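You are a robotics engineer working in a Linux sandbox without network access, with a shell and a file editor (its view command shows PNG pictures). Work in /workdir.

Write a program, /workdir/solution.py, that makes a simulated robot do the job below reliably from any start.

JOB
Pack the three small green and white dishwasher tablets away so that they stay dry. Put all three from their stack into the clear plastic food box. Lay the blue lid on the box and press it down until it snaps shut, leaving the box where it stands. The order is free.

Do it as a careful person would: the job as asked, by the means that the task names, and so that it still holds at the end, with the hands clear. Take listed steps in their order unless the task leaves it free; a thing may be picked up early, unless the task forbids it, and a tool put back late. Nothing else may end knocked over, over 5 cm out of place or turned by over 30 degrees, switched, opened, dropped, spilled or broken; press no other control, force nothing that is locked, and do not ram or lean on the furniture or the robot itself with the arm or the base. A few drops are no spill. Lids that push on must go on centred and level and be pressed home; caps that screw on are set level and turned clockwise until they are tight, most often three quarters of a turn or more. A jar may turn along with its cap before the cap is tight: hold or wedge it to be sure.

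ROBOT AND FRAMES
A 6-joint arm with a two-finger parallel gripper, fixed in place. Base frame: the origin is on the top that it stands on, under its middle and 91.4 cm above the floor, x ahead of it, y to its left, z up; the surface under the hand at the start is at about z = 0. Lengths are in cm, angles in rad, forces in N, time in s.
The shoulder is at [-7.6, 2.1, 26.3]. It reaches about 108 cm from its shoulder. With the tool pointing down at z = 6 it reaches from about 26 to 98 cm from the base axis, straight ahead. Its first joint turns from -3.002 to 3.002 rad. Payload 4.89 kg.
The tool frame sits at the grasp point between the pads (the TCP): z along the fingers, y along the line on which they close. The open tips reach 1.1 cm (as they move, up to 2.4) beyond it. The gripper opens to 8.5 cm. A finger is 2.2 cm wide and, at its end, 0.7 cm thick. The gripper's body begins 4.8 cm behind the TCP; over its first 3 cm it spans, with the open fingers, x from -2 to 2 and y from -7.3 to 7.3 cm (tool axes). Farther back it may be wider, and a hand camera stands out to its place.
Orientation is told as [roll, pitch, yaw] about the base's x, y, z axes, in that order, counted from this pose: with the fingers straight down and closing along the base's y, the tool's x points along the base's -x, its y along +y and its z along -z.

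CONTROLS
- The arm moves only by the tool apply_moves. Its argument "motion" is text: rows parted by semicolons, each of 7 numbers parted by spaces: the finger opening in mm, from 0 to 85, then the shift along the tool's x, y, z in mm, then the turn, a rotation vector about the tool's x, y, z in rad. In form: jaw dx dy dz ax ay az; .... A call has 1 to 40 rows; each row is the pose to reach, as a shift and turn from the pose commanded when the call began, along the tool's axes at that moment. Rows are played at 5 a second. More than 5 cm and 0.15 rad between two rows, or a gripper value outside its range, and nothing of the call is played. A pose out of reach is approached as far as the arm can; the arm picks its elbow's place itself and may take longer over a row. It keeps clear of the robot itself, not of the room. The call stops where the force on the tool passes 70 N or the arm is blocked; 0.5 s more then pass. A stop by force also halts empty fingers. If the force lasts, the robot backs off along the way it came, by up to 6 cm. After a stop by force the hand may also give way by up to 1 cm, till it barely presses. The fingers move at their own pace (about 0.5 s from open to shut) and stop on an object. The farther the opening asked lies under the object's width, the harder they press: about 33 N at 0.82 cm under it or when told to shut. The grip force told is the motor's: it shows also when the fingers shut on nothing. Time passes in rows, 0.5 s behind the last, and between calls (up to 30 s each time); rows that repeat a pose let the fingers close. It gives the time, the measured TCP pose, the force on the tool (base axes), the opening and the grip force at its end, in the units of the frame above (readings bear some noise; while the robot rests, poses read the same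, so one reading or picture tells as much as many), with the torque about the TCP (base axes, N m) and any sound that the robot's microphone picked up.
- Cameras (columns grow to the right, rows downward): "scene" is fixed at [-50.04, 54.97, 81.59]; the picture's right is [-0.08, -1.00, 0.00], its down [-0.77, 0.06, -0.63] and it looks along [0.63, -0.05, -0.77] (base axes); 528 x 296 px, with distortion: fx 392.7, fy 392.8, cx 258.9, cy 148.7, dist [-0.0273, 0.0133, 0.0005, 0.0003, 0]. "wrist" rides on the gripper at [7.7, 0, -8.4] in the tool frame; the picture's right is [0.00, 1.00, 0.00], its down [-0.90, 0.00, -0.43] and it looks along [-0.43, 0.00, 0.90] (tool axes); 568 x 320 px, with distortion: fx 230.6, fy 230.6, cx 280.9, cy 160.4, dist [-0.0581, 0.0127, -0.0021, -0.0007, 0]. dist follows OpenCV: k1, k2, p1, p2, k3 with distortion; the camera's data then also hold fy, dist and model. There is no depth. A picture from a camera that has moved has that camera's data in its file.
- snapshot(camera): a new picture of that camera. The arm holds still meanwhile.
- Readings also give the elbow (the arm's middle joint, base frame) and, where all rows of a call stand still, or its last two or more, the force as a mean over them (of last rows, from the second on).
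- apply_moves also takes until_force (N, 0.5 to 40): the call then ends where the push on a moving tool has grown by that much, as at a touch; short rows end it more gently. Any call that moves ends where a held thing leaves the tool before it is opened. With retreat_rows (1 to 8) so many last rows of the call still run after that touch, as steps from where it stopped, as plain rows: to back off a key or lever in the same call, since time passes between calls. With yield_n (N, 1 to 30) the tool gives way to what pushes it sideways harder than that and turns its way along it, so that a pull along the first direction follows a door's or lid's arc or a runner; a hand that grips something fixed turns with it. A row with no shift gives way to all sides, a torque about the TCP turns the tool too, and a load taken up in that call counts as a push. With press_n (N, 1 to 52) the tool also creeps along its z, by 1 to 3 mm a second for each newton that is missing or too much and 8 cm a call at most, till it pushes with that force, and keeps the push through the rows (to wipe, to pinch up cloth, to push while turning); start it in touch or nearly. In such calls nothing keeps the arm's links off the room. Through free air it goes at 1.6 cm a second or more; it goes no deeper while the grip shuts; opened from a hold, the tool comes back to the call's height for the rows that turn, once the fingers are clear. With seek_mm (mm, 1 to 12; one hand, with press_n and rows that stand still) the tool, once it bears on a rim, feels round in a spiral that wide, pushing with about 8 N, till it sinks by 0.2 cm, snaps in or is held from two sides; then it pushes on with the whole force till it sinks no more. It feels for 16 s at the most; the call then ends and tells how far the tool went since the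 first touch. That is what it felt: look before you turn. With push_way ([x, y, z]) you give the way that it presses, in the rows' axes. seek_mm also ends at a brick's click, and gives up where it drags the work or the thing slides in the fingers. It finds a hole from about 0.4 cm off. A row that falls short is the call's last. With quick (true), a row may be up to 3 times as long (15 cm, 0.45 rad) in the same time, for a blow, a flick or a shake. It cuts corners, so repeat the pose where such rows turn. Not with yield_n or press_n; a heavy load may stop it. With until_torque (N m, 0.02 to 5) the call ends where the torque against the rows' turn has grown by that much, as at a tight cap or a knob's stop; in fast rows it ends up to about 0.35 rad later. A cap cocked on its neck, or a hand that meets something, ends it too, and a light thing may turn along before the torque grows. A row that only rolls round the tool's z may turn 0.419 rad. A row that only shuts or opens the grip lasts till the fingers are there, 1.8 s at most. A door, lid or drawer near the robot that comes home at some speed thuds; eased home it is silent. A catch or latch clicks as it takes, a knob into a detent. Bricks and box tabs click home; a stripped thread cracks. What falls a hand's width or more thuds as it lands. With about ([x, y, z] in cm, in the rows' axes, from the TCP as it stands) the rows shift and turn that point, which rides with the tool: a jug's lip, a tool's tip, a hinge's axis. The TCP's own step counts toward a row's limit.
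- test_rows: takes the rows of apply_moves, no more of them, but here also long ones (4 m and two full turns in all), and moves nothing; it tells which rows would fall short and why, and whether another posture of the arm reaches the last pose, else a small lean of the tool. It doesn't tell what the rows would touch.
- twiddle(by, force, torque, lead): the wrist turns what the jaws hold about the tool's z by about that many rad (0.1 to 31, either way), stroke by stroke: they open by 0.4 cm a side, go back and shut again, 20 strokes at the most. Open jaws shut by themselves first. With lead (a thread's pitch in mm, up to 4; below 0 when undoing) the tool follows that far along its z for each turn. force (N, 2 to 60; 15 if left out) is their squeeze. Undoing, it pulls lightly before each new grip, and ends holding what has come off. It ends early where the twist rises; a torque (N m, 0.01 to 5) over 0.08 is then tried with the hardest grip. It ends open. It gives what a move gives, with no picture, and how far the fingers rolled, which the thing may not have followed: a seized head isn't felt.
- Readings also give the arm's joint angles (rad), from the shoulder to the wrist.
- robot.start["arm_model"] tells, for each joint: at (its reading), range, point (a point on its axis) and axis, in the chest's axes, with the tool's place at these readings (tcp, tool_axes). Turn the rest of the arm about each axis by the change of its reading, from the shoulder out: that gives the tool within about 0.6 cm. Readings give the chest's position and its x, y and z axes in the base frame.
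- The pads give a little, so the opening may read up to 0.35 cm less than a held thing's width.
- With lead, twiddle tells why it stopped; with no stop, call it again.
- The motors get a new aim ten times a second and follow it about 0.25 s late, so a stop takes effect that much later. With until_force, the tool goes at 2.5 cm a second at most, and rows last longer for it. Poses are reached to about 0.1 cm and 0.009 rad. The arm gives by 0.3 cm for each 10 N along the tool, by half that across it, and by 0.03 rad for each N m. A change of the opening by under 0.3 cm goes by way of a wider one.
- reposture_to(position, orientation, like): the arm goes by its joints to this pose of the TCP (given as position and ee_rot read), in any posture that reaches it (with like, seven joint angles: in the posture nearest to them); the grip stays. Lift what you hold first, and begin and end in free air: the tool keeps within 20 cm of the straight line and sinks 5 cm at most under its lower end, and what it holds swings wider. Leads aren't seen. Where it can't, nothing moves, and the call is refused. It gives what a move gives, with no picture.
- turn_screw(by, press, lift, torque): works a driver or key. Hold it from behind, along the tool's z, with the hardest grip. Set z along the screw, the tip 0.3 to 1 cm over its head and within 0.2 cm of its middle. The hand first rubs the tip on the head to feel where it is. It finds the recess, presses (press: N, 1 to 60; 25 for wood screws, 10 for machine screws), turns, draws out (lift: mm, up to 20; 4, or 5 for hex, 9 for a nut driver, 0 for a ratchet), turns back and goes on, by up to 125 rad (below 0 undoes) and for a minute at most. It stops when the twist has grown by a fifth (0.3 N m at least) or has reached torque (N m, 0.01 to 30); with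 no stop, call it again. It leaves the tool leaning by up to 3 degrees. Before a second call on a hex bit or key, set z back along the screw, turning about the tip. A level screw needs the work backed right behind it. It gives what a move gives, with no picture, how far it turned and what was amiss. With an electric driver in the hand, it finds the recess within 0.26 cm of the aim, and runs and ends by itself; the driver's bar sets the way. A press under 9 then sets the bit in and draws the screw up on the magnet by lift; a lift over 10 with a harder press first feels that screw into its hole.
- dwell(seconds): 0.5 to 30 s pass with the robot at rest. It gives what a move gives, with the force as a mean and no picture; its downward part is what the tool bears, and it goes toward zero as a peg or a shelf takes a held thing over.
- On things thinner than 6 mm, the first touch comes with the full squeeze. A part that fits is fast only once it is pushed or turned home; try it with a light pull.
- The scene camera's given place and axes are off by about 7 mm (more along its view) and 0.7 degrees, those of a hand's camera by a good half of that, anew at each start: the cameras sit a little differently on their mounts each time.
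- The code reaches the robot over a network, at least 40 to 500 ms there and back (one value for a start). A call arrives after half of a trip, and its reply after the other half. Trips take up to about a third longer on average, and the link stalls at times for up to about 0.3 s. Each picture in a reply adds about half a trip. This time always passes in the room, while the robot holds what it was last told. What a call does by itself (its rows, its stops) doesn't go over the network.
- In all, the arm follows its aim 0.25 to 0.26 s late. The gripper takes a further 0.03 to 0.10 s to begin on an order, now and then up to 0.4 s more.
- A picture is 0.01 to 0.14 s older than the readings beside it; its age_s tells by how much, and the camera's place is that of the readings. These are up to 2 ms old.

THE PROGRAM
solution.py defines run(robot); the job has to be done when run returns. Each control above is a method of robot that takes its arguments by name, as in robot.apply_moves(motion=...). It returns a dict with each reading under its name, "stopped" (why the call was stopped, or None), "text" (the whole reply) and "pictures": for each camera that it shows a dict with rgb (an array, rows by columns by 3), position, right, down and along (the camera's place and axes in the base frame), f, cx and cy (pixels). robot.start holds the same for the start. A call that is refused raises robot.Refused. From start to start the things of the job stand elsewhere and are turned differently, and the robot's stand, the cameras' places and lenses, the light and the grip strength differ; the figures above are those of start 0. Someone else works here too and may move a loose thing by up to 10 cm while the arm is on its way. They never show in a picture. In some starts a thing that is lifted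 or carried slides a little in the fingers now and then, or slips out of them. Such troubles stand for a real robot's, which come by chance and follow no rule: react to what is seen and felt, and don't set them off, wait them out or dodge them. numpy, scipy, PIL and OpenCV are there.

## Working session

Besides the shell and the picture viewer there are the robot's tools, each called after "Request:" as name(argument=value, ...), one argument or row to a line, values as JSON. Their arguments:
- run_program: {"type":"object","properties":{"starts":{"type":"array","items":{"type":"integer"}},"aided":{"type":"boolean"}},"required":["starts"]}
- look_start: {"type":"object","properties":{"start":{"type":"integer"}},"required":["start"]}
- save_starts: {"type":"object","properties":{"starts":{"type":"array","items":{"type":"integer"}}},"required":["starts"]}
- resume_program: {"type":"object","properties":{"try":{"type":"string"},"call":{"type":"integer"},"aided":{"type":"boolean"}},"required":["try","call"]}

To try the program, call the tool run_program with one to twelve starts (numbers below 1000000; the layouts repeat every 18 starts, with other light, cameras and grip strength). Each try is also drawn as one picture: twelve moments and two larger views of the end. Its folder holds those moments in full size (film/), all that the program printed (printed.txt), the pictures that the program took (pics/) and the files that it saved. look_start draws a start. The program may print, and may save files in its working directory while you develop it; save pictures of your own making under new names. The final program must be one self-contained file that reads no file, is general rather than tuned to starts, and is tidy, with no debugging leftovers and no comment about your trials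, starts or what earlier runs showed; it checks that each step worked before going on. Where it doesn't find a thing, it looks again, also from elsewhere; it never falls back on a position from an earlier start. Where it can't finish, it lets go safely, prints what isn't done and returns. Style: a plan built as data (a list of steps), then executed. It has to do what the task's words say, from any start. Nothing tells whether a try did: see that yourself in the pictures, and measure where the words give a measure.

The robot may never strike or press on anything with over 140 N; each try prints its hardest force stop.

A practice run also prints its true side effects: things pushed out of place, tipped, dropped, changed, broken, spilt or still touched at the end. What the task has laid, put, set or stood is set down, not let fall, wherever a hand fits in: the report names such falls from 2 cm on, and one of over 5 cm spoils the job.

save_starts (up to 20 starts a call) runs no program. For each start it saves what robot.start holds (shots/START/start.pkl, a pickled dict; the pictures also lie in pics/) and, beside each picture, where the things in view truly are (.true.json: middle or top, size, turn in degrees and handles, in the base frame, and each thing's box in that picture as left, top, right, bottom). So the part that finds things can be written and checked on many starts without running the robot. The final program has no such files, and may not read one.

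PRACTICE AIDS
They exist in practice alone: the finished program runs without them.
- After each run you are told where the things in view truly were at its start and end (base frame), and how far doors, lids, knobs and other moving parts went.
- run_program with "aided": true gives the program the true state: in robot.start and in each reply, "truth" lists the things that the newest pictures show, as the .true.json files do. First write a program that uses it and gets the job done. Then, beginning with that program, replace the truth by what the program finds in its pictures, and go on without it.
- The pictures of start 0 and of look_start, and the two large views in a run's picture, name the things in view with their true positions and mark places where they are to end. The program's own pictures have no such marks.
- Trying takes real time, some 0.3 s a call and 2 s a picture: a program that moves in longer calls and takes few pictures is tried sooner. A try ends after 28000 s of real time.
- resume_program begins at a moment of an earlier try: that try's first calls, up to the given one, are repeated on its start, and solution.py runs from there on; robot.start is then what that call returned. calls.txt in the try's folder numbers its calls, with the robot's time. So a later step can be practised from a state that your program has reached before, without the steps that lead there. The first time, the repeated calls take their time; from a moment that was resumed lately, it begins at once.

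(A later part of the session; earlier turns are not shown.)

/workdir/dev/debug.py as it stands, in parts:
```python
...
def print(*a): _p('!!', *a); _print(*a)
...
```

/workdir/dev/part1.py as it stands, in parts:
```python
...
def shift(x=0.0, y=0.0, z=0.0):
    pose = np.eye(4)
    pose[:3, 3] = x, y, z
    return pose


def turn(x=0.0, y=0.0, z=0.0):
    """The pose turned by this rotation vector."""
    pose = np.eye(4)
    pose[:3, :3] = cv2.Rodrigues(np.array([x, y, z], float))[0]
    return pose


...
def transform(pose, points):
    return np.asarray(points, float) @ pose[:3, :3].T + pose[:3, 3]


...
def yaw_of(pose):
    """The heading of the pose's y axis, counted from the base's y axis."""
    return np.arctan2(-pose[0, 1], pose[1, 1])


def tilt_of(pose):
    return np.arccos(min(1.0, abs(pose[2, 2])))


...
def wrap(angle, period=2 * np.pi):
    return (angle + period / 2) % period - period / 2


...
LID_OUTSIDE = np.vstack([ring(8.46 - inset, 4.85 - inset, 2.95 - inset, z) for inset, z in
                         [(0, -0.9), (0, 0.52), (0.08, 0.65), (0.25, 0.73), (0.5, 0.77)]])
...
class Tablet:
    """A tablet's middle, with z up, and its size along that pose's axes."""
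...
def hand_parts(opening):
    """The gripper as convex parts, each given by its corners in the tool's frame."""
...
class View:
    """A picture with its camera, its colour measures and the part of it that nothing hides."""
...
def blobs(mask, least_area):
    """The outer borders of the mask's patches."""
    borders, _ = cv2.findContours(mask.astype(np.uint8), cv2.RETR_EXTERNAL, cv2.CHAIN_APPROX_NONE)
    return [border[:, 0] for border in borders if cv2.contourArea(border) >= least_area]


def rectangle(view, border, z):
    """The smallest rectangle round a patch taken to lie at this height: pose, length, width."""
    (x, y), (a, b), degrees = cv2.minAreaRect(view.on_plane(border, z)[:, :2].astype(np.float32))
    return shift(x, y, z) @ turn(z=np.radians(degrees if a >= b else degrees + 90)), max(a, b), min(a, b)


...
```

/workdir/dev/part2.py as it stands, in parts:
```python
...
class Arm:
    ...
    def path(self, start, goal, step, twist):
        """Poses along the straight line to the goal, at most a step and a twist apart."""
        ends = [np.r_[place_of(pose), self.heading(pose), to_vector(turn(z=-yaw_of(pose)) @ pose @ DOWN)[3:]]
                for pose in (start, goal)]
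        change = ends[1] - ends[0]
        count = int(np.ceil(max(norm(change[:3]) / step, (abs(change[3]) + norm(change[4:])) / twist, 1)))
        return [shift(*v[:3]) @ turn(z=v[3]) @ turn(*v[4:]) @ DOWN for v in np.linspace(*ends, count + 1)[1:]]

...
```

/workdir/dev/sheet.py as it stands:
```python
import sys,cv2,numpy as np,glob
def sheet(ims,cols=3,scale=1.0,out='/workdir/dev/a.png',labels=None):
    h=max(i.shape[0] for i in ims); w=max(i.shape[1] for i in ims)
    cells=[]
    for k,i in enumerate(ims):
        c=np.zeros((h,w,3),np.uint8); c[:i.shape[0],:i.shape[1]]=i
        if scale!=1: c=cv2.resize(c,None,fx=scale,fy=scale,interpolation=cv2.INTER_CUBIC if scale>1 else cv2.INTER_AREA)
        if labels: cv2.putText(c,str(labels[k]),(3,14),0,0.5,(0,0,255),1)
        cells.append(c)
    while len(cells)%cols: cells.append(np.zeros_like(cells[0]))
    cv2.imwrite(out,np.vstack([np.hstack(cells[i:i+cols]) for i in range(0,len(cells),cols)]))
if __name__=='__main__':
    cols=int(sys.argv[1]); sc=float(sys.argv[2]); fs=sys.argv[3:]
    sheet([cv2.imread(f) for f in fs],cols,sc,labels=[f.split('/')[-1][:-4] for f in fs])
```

```bash
cd /workdir && cut -c1-230 runs/011_start0/trace.txt | head -75
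```

```text
1 PIC 0 scene dish [4.0, 40.0, 4.0] -90.0 t0 | dish [4.0, 40.0, 2.4] -90.0 t0 | dish [4.0, 40.0, 0.8] -90.0 t0 | food [1.1, 57.0, 3.0] -61.0 t0 | lid [4.0, 83.0, 1.8] -90.0 t0
2 t1 move<travel<locate 2 rows  [2.18, 63.88, 32.98] [0.001, 0.0, 0.024] [-0.6, 0.4, -0.9] 8.52 0.1  
3 PIC 1 wrist dish [4.0, 40.0, 4.0] -90.0 t0 | dish [4.0, 40.0, 2.4] -90.0 t0 | dish [4.0, 40.0, 0.8] -90.0 t0 | food [1.1, 57.0, 3.0] -61.0 t0 | lid [4.0, 83.0, 1.8] -90.0 t0
     see_lid (3.51 82.74 1.90 y-89.7 t0.0)
4 t4 move<travel<locate 8 rows  [3.43, 75.73, 22.21] [0.004, -0.001, 0.032] [-0.8, -0.9, -0.2] 8.52 0.1  
5 PIC 2 wrist dish [4.0, 40.0, 4.0] -90.0 t0 | dish [4.0, 40.0, 2.4] -90.0 t0 | dish [4.0, 40.0, 0.8] -90.0 t0 | food [1.1, 57.0, 3.0] -61.0 t0 | lid [4.0, 83.0, 1.8] -90.0 t0
     see_lid (3.64 82.82 1.90 y-89.8 t0.0)
6 PIC 3 wrist dish [4.0, 40.0, 4.0] -90.0 t0 | dish [4.0, 40.0, 2.4] -90.0 t0 | dish [4.0, 40.0, 0.8] -90.0 t0 | food [1.1, 57.0, 3.0] -61.0 t0 | lid [4.0, 83.0, 1.8] -90.0 t0
7 t6 move<travel<line_up_camera 7 rows  [6.46, 82.96, 11.56] [0.002, -0.001, 0.033] [0.6, -0.6, -0.1] 8.52 0.0  
8 PIC 4 wrist dish [4.0, 40.0, 4.0] -90.0 t0 | dish [4.0, 40.0, 2.4] -90.0 t0 | dish [4.0, 40.0, 0.8] -90.0 t0 | food [1.1, 57.0, 3.0] -61.0 t0 | lid [4.0, 83.0, 1.8] -90.0 t0
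9 t11 move<travel<line_up_camera 22 rows  [1.79, 82.85, 11.46] [0.002, 0.0, 2.67] [0.5, -1.0, -0.3] 8.52 0.1  
10 t13 move<travel<line_up_camera 6 rows  [0.91, 82.73, 11.44] [0.003, 0.0, -3.113] [0.3, 0.9, 0.2] 8.52 0.1  
11 PIC 5 wrist dish [4.0, 40.0, 4.0] -90.0 t0 | dish [4.0, 40.0, 2.4] -90.0 t0 | dish [4.0, 40.0, 0.8] -90.0 t0 | food [1.1, 57.0, 3.0] -61.0 t0 | lid [4.0, 83.0, 1.8] -90.0 t0
12 t15 move<travel<line_up_camera 7 rows  [4.29, 75.8, 22.01] [0.003, 0.0, -3.115] [-0.3, -0.4, 0.5] 8.52 0.0  
13 PIC 6 wrist dish [4.0, 40.0, 4.0] -90.0 t0 | dish [4.0, 40.0, 2.4] -90.0 t0 | dish [4.0, 40.0, 0.8] -90.0 t0 | food [1.1, 57.0, 3.0] -61.0 t0 | lid [4.0, 83.0, 1.8] -90.0 t0
     line_up_camera [ 0.08  0.05  0.01 -0.43 -0.06  0.34]
14 PIC 7 scene dish [4.0, 40.0, 4.0] -90.0 t0 | dish [4.0, 40.0, 2.4] -90.0 t0 | dish [4.0, 40.0, 0.8] -90.0 t0 | food [1.1, 57.0, 3.0] -61.0 t0 | lid [4.0, 83.0, 1.8] -90.0 t0
15 t18 move<travel<locate 9 rows  [6.65, 64.28, 32.99] [0.003, 0.0, -3.115] [0.6, 0.1, 0.0] 8.52 0.1  
16 PIC 8 wrist dish [4.0, 40.0, 4.0] -90.0 t0 | dish [4.0, 40.0, 2.4] -90.0 t0 | dish [4.0, 40.0, 0.8] -90.0 t0 | food [1.1, 57.0, 3.0] -61.0 t0 | lid [4.0, 83.0, 1.8] -90.0 t0
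     see_box None
17 t21 move<travel<locate 8 rows  [-12.34, 61.47, 32.88] [-0.002, 0.003, -2.813] [0.8, 0.2, -0.2] 8.52 0.0  
18 PIC 9 wrist dish [4.0, 40.0, 4.0] -90.0 t0 | dish [4.0, 40.0, 2.4] -90.0 t0 | dish [4.0, 40.0, 0.8] -90.0 t0 | food [1.1, 57.0, 3.0] -61.0 t0 | lid [4.0, 83.0, 1.8] -90.0 t0
     see_box None
19 t26 move<travel<locate 13 rows  [25.57, 61.06, 32.97] [-0.003, -0.001, 2.868] [0.6, -0.1, 0.2] 8.52 0.1  
20 PIC 10 wrist dish [4.0, 40.0, 4.0] -90.0 t0 | dish [4.0, 40.0, 2.4] -90.0 t0 | dish [4.0, 40.0, 0.8] -90.0 t0 | food [1.1, 57.0, 3.0] -61.0 t0 | lid [4.0, 83.0, 1.8] -90.0 t0
     see_box None
21 t31 move<travel<locate 17 rows  [-29.81, 53.01, 32.9] [0.0, 0.001, -2.52] [-0.5, 0.2, -0.7] 8.52 0.0  
22 PIC 11 wrist dish [4.0, 40.0, 4.0] -90.0 t0 | dish [4.0, 40.0, 2.4] -90.0 t0 | dish [4.0, 40.0, 0.8] -90.0 t0 | food [1.1, 57.0, 3.0] -61.0 t0
     see_box None
23 t36 move<travel<locate 22 rows  [42.94, 52.8, 33.02] [0.0, 0.004, 2.57] [0.2, 0.7, -0.6] 8.52 0.1  
24 PIC 12 wrist dish [4.0, 40.0, 4.0] -90.0 t0 | dish [4.0, 40.0, 2.4] -90.0 t0 | dish [4.0, 40.0, 0.8] -90.0 t0 | food [1.1, 57.0, 3.0] -61.0 t0
     see_box None
25 t43 move<travel<locate 22 rows  [-39.49, 41.37, 33.65] [-0.005, -0.001, -2.284] [-0.2, 0.1, 0.0] 8.52 0.1  
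26 t45 move<travel<locate 3 rows  [-43.84, 40.28, 32.8] [0.0, 0.002, -2.222] [0.0, -0.2, 0.5] 8.52 0.0  
27 PIC 13 wrist dish [4.0, 40.0, 4.0] -90.0 t0 | dish [4.0, 40.0, 2.4] -90.0 t0 | dish [4.0, 40.0, 0.8] -90.0 t0 | food [1.1, 57.0, 3.0] -61.0 t0
     see_box None
28 t52 move<travel<locate 22 rows  [37.02, 38.84, 32.76] [-0.002, 0.003, 2.611] [0.3, 1.1, 0.0] 8.52 0.1  
29 t54 move<travel<locate 7 rows  [39.68, 39.43, 31.65] [0.01, -0.009, 2.559] [-0.7, 0.0, 0.6] 8.52 0.1 stopped in row 3: the arm was blocked (forearm on something  
!! While trying to put tablet 1 of 3 into the box: the arm was stopped in row 3: the arm was blocked (forearm on something outside); the commanded pose is now the measured one.
30 PIC 14 scene dish [4.0, 40.0, 4.0] -90.0 t0 | dish [4.0, 40.0, 2.4] -90.0 t0 | dish [4.0, 40.0, 0.8] -90.0 t0 | food [1.1, 57.0, 3.0] -61.0 t0
31 t58 move<travel<locate 14 rows  [6.77, 64.01, 33.13] [-0.002, 0.003, -3.117] [-0.1, -0.5, -0.2] 8.52 0.0  
32 PIC 15 wrist dish [4.0, 40.0, 4.0] -90.0 t0 | dish [4.0, 40.0, 2.4] -90.0 t0 | dish [4.0, 40.0, 0.8] -90.0 t0 | food [1.1, 57.0, 3.0] -61.0 t0 | lid [4.0, 83.0, 1.8] -90.0 t0
     see_box None
33 t61 move<travel<locate 8 rows  [-11.93, 61.51, 33.1] [0.003, -0.004, -2.817] [0.7, -0.6, -0.1] 8.52 0.1  
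34 PIC 16 wrist dish [4.0, 40.0, 4.0] -90.0 t0 | dish [4.0, 40.0, 2.4] -90.0 t0 | dish [4.0, 40.0, 0.8] -90.0 t0 | food [1.1, 57.0, 3.0] -61.0 t0 | lid [4.0, 83.0, 1.8] -90.0 t0
     see_box (1.04 56.95 -0.00 y-60.5 t0.0)
35 t65 move<travel<locate 11 rows  [-2.69, 54.8, 12.58] [0.002, -0.002, -2.623] [-0.3, 0.0, 0.2] 8.52 0.0  
36 PIC 17 wrist dish [4.0, 40.0, 4.0] -90.0 t0 | dish [4.0, 40.0, 2.4] -90.0 t0 | dish [4.0, 40.0, 0.8] -90.0 t0 | food [1.1, 57.0, 3.0] -61.0 t0 | lid [4.0, 83.0, 1.8] -90.0 t0
     see_box (1.12 56.95 -0.00 y-60.7 t0.0)
     check_box []
37 t67 move<travel<pick_up_tablet 2 rows  [-2.69, 54.8, 12.6] [0.002, -0.002, -2.623] [-0.4, -0.8, 0.1] 8.52 0.0  
38 t68 set_opening<pick_up_tablet<pack_tablet 3 rows  [-2.69, 54.8, 12.59] [0.002, -0.002, -2.623] [-0.3, -1.0, 0.0] 4.22 0.2  
39 t73 move<travel<locate 20 rows  [4.1, 40.23, 10.04] [0.002, 0.004, 1.569] [-0.8, -0.1, -0.6] 4.22 0.1  
40 PIC 18 wrist dish [4.0, 40.0, 4.0] -90.0 t0 | dish [4.0, 40.0, 2.4] -90.0 t0 | dish [4.0, 40.0, 0.8] -90.0 t0 | food [1.1, 57.0, 3.0] -61.0 t0 | lid [4.0, 83.0, 1.8] -90.0 t0
     see_box None
     see_tablet ['(3.97 39.94 3.96 y-89.9 t0.0)(3.6, 2.6, 1.6)']
41 t75 move<pick_up_tablet<pack_tablet 2 rows  [4.08, 40.04, 10.03] [0.0, 0.004, 1.569] [0.5, -0.2, -0.9] 4.22 0.1  
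42 t76 settle<pick_up_tablet<pack_tablet 1 rows  [4.06, 39.86, 10.21] [0.001, -0.005, 1.577] [-0.6, -0.3, 0.6] 4.22 0.1  
43 t76 settle<pick_up_tablet<pack_tablet 1 rows  [3.95, 39.97, 10.19] [0.0, -0.002, 1.576] [0.6, 0.1, 0.1] 4.22 0.1  
44 t79 move<pick_up_tablet<pack_tablet 11 rows 3 [3.96, 39.93, 6.1] [0.0, -0.002, 1.576] [-0.4, 0.2, -0.3] 4.22 0.0  
45 t81 grasp<pick_up_tablet<pack_tablet 4 rows  [3.96, 39.93, 6.12] [0.001, -0.002, 1.566] [0.0, -0.3, 0.0] 2.6 26.2  
46 t82 move<pick_up_tablet<pack_tablet 4 rows  [3.96, 39.78, 11.52] [0.001, -0.002, 1.566] [-0.2, 0.0, -0.5] 2.6 25.7  
47 t85 move<travel<locate 12 rows  [4.97, 59.03, 12.45] [0.002, -0.004, 0.512] [0.7, 0.3, -0.6] 2.6 25.8  
48 PIC 19 wrist dish [5.0, 59.1, 10.3] -151.0 t0 | dish [4.0, 40.0, 2.4] -90.0 t0 | dish [4.0, 40.0, 0.8] -90.0 t0 | food [1.1, 57.0, 3.0] -61.0 t0 | lid [4.0, 83.0, 1.8] -90.0 t0
     see_box (1.03 56.94 -0.00 y-60.6 t0.0)
     check_box []
     free_slot -4.3
49 t87 move<travel<put_in_box 5 rows  [2.02, 54.97, 11.59] [-0.202, 0.0, 0.512] [-0.1, 0.3, -0.5] 2.6 26.0  
50 t88 settle<put_in_box<pack_tablet 1 rows  [2.04, 55.08, 11.48] [-0.202, 0.0, 0.512] [-0.7, -0.1, -0.7] 2.6 26.2  
51 t92 move<put_in_box<pack_tablet 18 rows 3 [2.85, 53.82, 4.49] [-0.202, 0.0, 0.512] [0.1, 0.2, 0.6] 2.6 25.9  
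52 t95 move<put_in_box<pack_tablet 23 rows 1.5 [2.99, 53.66, 3.53] [-0.202, 0.0, 0.512] [1.0, 0.7, 0.2] 2.6 25.8 stopped in row 14: the force on the tool changed by as much  
53 t97 release<put_in_box<pack_tablet 5 rows  [2.99, 53.67, 3.52] [-0.202, 0.0, 0.512] [1.4, -0.4, -0.4] 3.07 0.0  
54 t99 move<put_in_box<pack_tablet 7 rows  [2.27, 55.08, 11.53] [-0.202, 0.0, 0.512] [-0.3, -0.8, 0.1] 3.07 0.2  
55 t101 move<travel<locate 5 rows  [4.95, 59.18, 12.44] [-0.002, 0.0, 0.511] [0.5, -0.4, -0.4] 3.07 0.1  
56 PIC 20 wrist dish [3.2, 53.4, 1.2] -151.0 t0 | dish [4.0, 40.0, 2.4] -90.0 t0 | dish [4.0, 40.0, 0.8] -90.0 t0 | food [1.2, 56.8, 3.0] -61.0 t0 | lid [4.0, 83.0, 1.8] -90.0 t0
```

View /workdir/runs/011_start0/film.png

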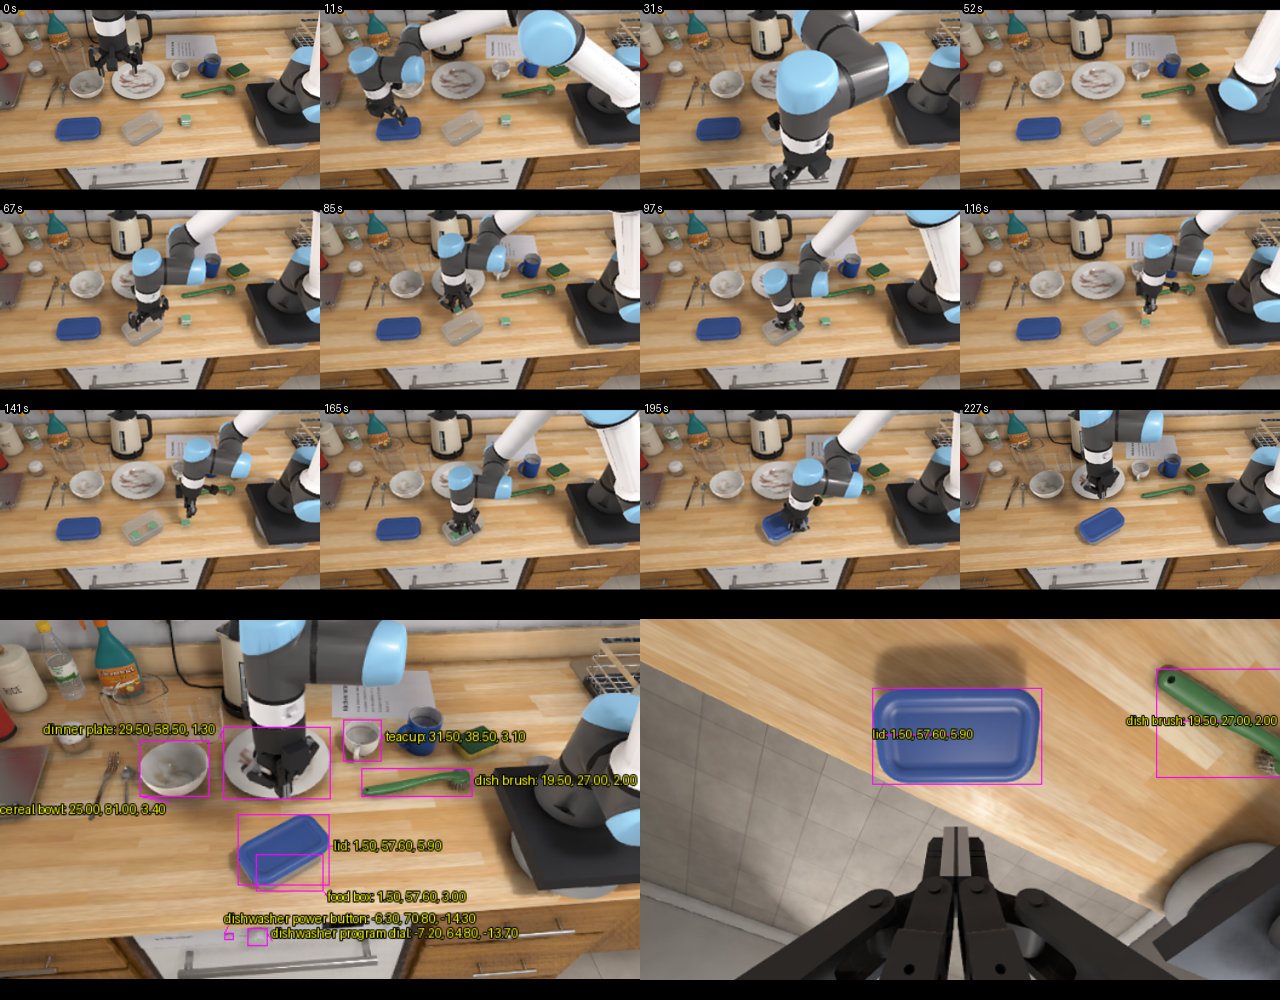

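```bash
cd /workdir && sed -n '76,200p' runs/011_start0/trace.txt | grep -v '^[0-9]* t.*\(travel\|settle\)' | cut -c1-210 | tail -62; cat > dev/dl.py <<'EOF'
import sys,pickle,time,glob; sys.path.insert(0,'/workdir/dev')
import importlib.util, types
src=open('/workdir/dev/part1.py').read()+open('/workdir/dev/part2.py').read()
exec(compile(src,'sol','exec'))
from sheet import sheet
def f(p): return None if p is None else '(%.2f %.2f %.2f y%.1f t%.1f)' % (*p[:3, 3], np.degrees(wrap(yaw_of(p), np.pi)), np.degrees(tilt_of(p)))
def load(run): return pickle.load(open(f'/workdir/runs/{run}/log.pkl','rb'))
def mk(l,hide=True):
    if l['cam']=='scene': return View(l['pic'])
    hidden=[transform(l['pose'],q) for q in hand_parts(l['jaw'])]
    if l['load'] and hide:
        n,p=l['load']
        hidden.append(transform(l['pose']@p,LID_OUTSIDE if n=='lid' else 1.3*Tablet(p).corners))
    return View(l['pic'],l['mount'],hidden)
def img(l,v=None):
    im=np.array(l['pic']['rgb'])[:,:,::-1].copy()
    if v is not None:
        c,_=cv2.findContours((~v.clear).astype(np.uint8),cv2.RETR_LIST,cv2.CHAIN_APPROX_NONE); cv2.drawContours(im,c,-1,(0,255,255),1)
    return im
def true(l,name):
    return [shift(*t['centre'])@turn(z=np.radians(t['yaw'])) for t in l['truth'] or [] if t['name']==name and 'centre' in t and t.get('yaw') is not None]
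if __name__=='__main__':
    L=load(sys.argv[1]); ids=[int(a) for a in sys.argv[2:]]
    sheet([img(L[i],mk(L[i])) for i in ids],min(3,len(ids)),labels=ids)
EOF
python3 dev/dl.py 011_start0 1 8 9 16 18 19 20 26 27 28 29 30
```

```text
63 t113 move<pick_up_tablet<pack_tablet 15 rows 3 [3.99, 39.93, 4.31] [0.0, 0.002, 1.569] [-0.3, -0.3, -0.3] 4.21 0.1  
64 t115 grasp<pick_up_tablet<pack_tablet 4 rows  [4.01, 39.96, 4.41] [0.0, 0.0, 1.568] [-0.5, -0.4, 3.7] 2.63 25.9  
65 t116 move<pick_up_tablet<pack_tablet 5 rows  [4.07, 39.73, 11.53] [0.0, 0.0, 1.568] [0.2, 0.2, -0.1] 2.63 25.5  
67 PIC 22 wrist dish [3.2, 53.4, 1.2] -151.0 t0 | dish [5.2, 59.0, 10.6] -151.0 t0 | dish [4.0, 40.0, 0.8] -90.0 t0 | food [1.2, 56.8, 3.0] -61.0 t0 | lid [4.0, 83.0, 1.8] -90.0 t0
     see_box (1.16 56.76 -0.00 y-60.8 t0.0)
     check_box ['(-4.00 -0.07 1.19 y-89.8 t0.0)']
     free_slot 4.285
70 t126 move<put_in_box<pack_tablet 18 rows 3 [-0.51, 59.78, 4.49] [0.201, -0.002, 0.508] [-0.1, 0.0, 0.2] 2.63 26.0  
71 t130 move<put_in_box<pack_tablet 23 rows 1.5 [-0.65, 60.09, 3.45] [0.201, -0.002, 0.508] [-0.5, 0.4, -0.2] 2.63 25.9 stopped in row 17: the force on the tool changed by as much  
72 t132 release<put_in_box<pack_tablet 5 rows  [-0.65, 60.09, 3.44] [0.201, -0.002, 0.508] [0.2, -0.6, 0.5] 3.16 0.0  
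73 t134 move<put_in_box<pack_tablet 7 rows  [0.12, 58.61, 11.43] [0.201, -0.002, 0.508] [-0.2, 0.2, 0.6] 3.16 0.2  
75 PIC 23 wrist dish [3.2, 53.5, 1.2] -151.0 t0 | dish [-0.8, 60.4, 1.2] -151.0 t0 | dish [4.0, 40.0, 0.8] -90.0 t0 | food [1.2, 56.9, 3.0] -61.0 t0 | lid [4.0, 83.0, 1.8] -90.0 t0
     see_box (1.13 56.86 -0.00 y-60.7 t0.0)
     check_box ['(-4.01 -0.06 1.25 y89.9 t0.0)', '(3.93 0.02 1.31 y89.8 t0.0)']
77 t138 set_opening<pick_up_tablet<pack_tablet 3 rows  [5.04, 58.86, 12.51] [0.004, 0.004, 0.513] [-0.4, 0.5, 0.2] 4.14 0.1  
79 PIC 24 wrist dish [3.2, 53.5, 1.2] -151.0 t0 | dish [-0.8, 60.4, 1.2] -151.0 t0 | dish [4.0, 40.0, 0.8] -90.0 t0 | food [1.2, 56.9, 3.0] -61.0 t0 | lid [4.0, 83.0, 1.8] -90.0 t0
     see_box None
     see_tablet ['(3.95 39.88 0.96 y89.7 t0.0)(3.6, 2.6, 1.6)']
80 t144 move<pick_up_tablet<pack_tablet 2 rows  [4.01, 39.79, 10.3] [0.0, 0.002, 1.569] [0.9, -0.2, -0.4] 4.14 0.0  
82 t149 move<pick_up_tablet<pack_tablet 19 rows 3 [3.95, 39.95, 2.81] [0.0, 0.002, 1.569] [0.3, 0.1, 0.0] 4.14 0.0  
83 t150 grasp<pick_up_tablet<pack_tablet 4 rows  [3.95, 39.94, 2.8] [0.0, 0.002, 1.569] [0.3, -0.3, 0.1] 2.62 26.2  
84 t152 move<pick_up_tablet<pack_tablet 6 rows  [4.06, 39.88, 11.39] [0.0, 0.003, 1.569] [0.4, 0.3, -0.7] 2.62 25.8  
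86 PIC 25 wrist dish [3.2, 53.5, 1.2] -151.0 t0 | dish [-0.8, 60.4, 1.2] -151.0 t0 | dish [5.2, 59.2, 10.5] -151.0 t2 | food [1.2, 56.9, 3.0] -61.0 t0 | lid [4.0, 83.0, 1.8] -90.0 t0
     see_box (1.12 56.87 -0.00 y-60.7 t0.0)
     check_box ['(-4.02 -0.05 1.23 y-90.0 t0.0)', '(3.93 0.03 1.32 y89.3 t0.0)']
     free_slot 0.0
88 t161 move<put_in_box<pack_tablet 18 rows 3 [1.09, 56.96, 4.52] [0.0, -0.002, 0.513] [-0.3, 0.5, -0.8] 2.62 25.6  
89 t165 move<put_in_box<pack_tablet 23 rows 1.5 [1.12, 56.87, 3.18] [0.0, -0.002, 0.513] [-0.4, 0.2, 1.0] 2.62 25.9 stopped in row 19: the force on the tool changed by as much  
90 t167 release<put_in_box<pack_tablet 5 rows  [1.11, 56.94, 3.17] [0.0, 0.0, 0.513] [0.4, 0.0, -0.2] 3.11 0.1  
91 t169 move<put_in_box<pack_tablet 7 rows  [1.32, 56.82, 11.59] [0.002, 0.0, 0.513] [-0.4, 0.0, -0.4] 3.11 0.0  
93 t172 set_opening<pick_up_lid<lay_lid 3 rows  [1.31, 56.83, 11.58] [0.0, 0.0, 0.513] [-0.6, 0.2, 0.6] 2.58 0.0  
95 PIC 26 wrist dish [3.5, 52.9, 1.2] -152.0 t0 | dish [-1.2, 61.1, 1.2] -150.0 t0 | dish [1.2, 57.0, 1.2] -151.0 t0 | food [1.2, 56.9, 3.0] -61.0 t0 | lid [4.0, 83.0, 1.8] -90.0 t0
     see_lid (3.95 82.92 1.90 y89.9 t0.0)
96 t176 move<pick_up_lid<lay_lid 2 rows  [-0.21, 82.97, 10.14] [0.002, 0.003, 1.567] [0.4, -0.1, -0.1] 2.58 0.0  
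97 t179 move<pick_up_lid<lay_lid 13 rows 3 [-0.27, 82.93, 4.94] [0.002, 0.003, 1.567] [-0.6, -0.2, -0.4] 2.58 0.2  
99 t181 move<pick_up_lid<lay_lid 2 rows  [-0.37, 82.94, 4.76] [0.002, 0.003, 1.566] [1.2, 0.1, 0.5] 2.58 0.1  
100 t182 grasp<pick_up_lid<lay_lid 4 rows  [-0.38, 82.94, 4.76] [0.002, 0.003, 1.567] [-0.1, 0.5, 0.8] 1.2 32.7  
101 t185 move<lift_lid<pick_up_lid 10 rows  [-0.34, 83.05, 12.75] [0.002, 0.003, 1.567] [-0.2, 0.7, 0.5] 1.2 33.0  
103 PIC 27 wrist dish [3.5, 52.9, 1.2] -152.0 t0 | dish [-1.2, 61.1, 1.2] -150.0 t0 | dish [1.2, 57.0, 1.2] -151.0 t0 | food [1.2, 56.9, 3.0] -61.0 t0 | lid [8.9, 61.3, 10.1] -61.0 t0
     measure_held_lid ([0.024, -4.226, -2.861, -0.005, 0.026, 3.139], '(8.89 61.22 10.10 y-61.1 t0.6)')
     see_box (1.22 56.89 -0.00 y-60.9 t0.0)
104 t190 move<hook_lid_on<lay_lid 7 rows  [-2.9, 53.29, 12.15] [-0.106, -0.113, 2.095] [0.0, 0.6, -0.1] 1.2 33.2  
107 t195 move<follow<<genexpr> 15 rows 1.2 [-2.91, 53.5, 10.38] [-0.119, -0.117, 2.096] [0.6, -0.6, -1.3] 1.2 33.0  
108 t196 move<follow<<genexpr> 5 rows 3 [-3.29, 54.06, 10.35] [-0.119, -0.115, 2.096] [0.8, 0.6, 1.2] 1.2 33.1  
109 t199 move<follow<<genexpr> 12 rows 1.2 [-3.52, 54.72, 9.51] [-0.112, -0.003, 2.089] [-0.1, -0.2, 0.0] 1.2 32.7  
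110 t201 move<follow<<genexpr> 5 rows 3 [-2.85, 55.15, 9.42] [-0.111, -0.003, 2.087] [-0.1, -0.5, -0.2] 1.2 33.2  
111 t204 move<follow<<genexpr> 12 rows 1.2 [-2.21, 55.44, 9.44] [0.011, 0.002, 2.087] [-0.5, -1.2, -1.0] 1.2 32.6  
112 t206 move<follow<hook_lid_on 14 rows 1.2 [-2.21, 55.43, 9.01] [0.011, 0.002, 2.089] [-0.7, -0.1, -0.6] 1.2 32.3 stopped in row 10: the force on the tool changed by as much  
113 PIC 28 wrist dish [3.9, 53.5, 1.2] -151.0 t0 | dish [-0.9, 61.8, 1.2] -149.0 t0 | dish [1.5, 57.6, 1.2] -150.0 t0 | food [1.5, 57.6, 3.0] -60.0 t0 | lid [1.5, 57.6, 6.1] -60.0 t0
     measure_held_lid ([0.041, -4.192, -2.877, -0.003, 0.019, 3.138], '(1.39 57.52 6.09 y-60.5 t0.1)')
114 t209 release<hook_lid_on<lay_lid 6 rows  [-2.21, 55.43, 9.02] [0.014, 0.0, 2.089] [0.0, -0.8, 1.1] 1.73 0.0  
115 t210 move<hook_lid_on<lay_lid 5 rows  [-2.2, 55.31, 14.14] [0.012, 0.0, 2.089] [0.0, -0.2, -0.3] 1.73 0.0  
117 PIC 29 wrist dish [3.9, 53.5, 1.2] -151.0 t0 | dish [-0.9, 61.8, 1.2] -149.0 t0 | dish [1.5, 57.6, 1.2] -150.0 t0 | food [1.5, 57.6, 3.0] -60.0 t0 | lid [1.5, 57.6, 6.1] -60.0 t0
     see_lid (1.45 57.55 6.12 y-60.4 t0.0)
118 t216 set_opening<press_lid<carry_out 3 rows  [-0.13, 56.65, 14.93] [0.002, -0.005, -2.63] [0.5, -0.7, 0.4] 0.01 24.8  
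119 t217 move<press_lid<carry_out 5 rows  [1.34, 57.57, 9.54] [-0.003, -0.003, -2.63] [0.8, -0.3, 0.0] 0.01 24.9  
120 t222 move<press_lid<carry_out 35 rows 20 [1.45, 57.55, 8.81] [-0.003, -0.002, -2.63] [-0.2, 0.3, 3.2] 0.01 22.8 stopped in row 23: the force on the tool changed by as much  [('heard', 'snap')]
121 t223 move<press_lid<carry_out 3 rows  [1.43, 57.5, 10.37] [-0.003, -0.003, -2.63] [-0.4, 0.2, -0.1] 0.01 24.5  
123 PIC 30 wrist dish [3.9, 53.5, 1.2] -151.0 t0 | dish [-0.9, 61.8, 1.2] -149.0 t0 | dish [1.5, 57.6, 1.2] -150.0 t0 | food [1.5, 57.6, 3.0] -60.0 t0 | lid [1.5, 57.6, 5.9] -60.0 t0
     see_lid (1.43 57.53 5.97 y-60.4 t0.0)
124 t226 move<withdraw<carry_out 4 rows  [0.13, 56.81, 25.09] [-0.003, -0.003, -2.63] [0.3, 0.0, 0.2] 0.01 24.8  
!! The tablets are packed and the lid is shut.
```

View /workdir/dev/a.png

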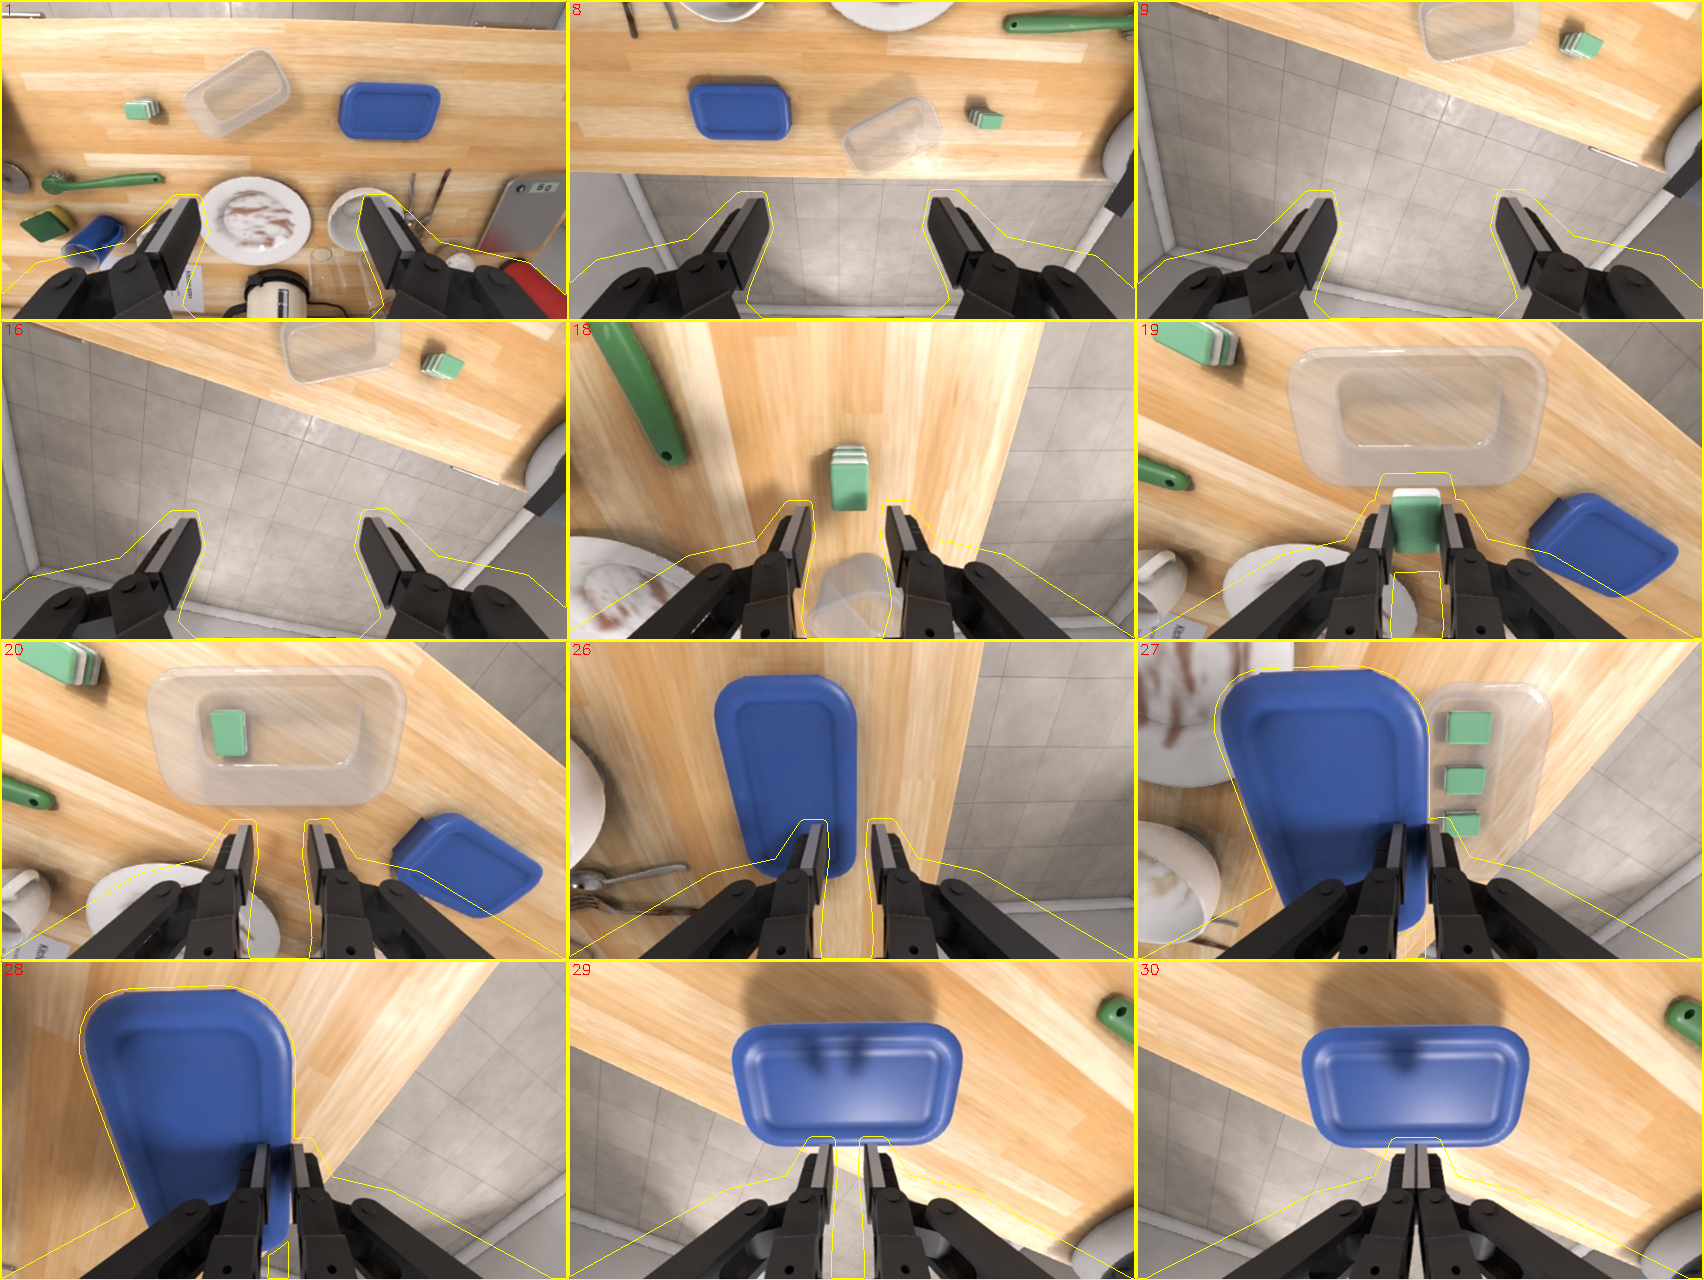

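```bash
cd /workdir && cat > dev/t8.py <<'EOF'
from dl import *
ims=[]
for s in (4,16):
    st=pickle.load(open(f'/workdir/shots/{s}/start.pkl','rb'))
    for cam in ('scene','wrist'):
        v=View(st['pictures'][cam]); im=np.array(st['pictures'][cam]['rgb'])[:,:,::-1].copy()
        for b in blobs(v.is_blue&v.clear,100):
            cv2.polylines(im,[b],True,(0,0,255)); print(s,cam,len(b),cv2.contourArea(b),[np.round(x,1) if np.isscalar(x) else f(x) for x in rectangle(v,b,1.9)])
        ims.append(im)
sheet(ims,2,1.4)
EOF
cd dev && python3 t8.py
```

```text
4 scene 119 696.5 ['(4.72 83.05 1.90 y-90.0 t0.0)', np.float64(20.1), np.float64(12.2)]
4 scene 148 1595.0 ['(43.63 28.54 1.90 y16.6 t0.0)', np.float64(34.5), np.float64(13.5)]
4 scene 320 8243.0 ['(197.50 28.75 1.90 y4.2 t0.0)', np.float64(306.9), np.float64(39.4)]
4 scene 88 165.0 ['(435.94 48.63 1.90 y-5.5 t0.0)', np.float64(97.8), np.float64(36.5)]
4 wrist 141 1444.5 ['(36.50 23.29 1.90 y-26.8 t0.0)', np.float64(17.3), np.float64(10.4)]
4 wrist 238 4092.0 ['(3.67 82.43 1.90 y-89.9 t0.0)', np.float64(18.8), np.float64(10.1)]
16 scene 168 2084.0 ['(3.13 81.44 1.90 y89.2 t0.0)', np.float64(12.8), np.float64(10.0)]
16 scene 99 646.5 ['(31.14 19.84 1.90 y-88.0 t0.0)', np.float64(15.8), np.float64(8.3)]
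16 wrist 203 1623.5 ['(32.20 24.71 1.90 y7.1 t0.0)', np.float64(8.5), np.float64(8.5)]
```

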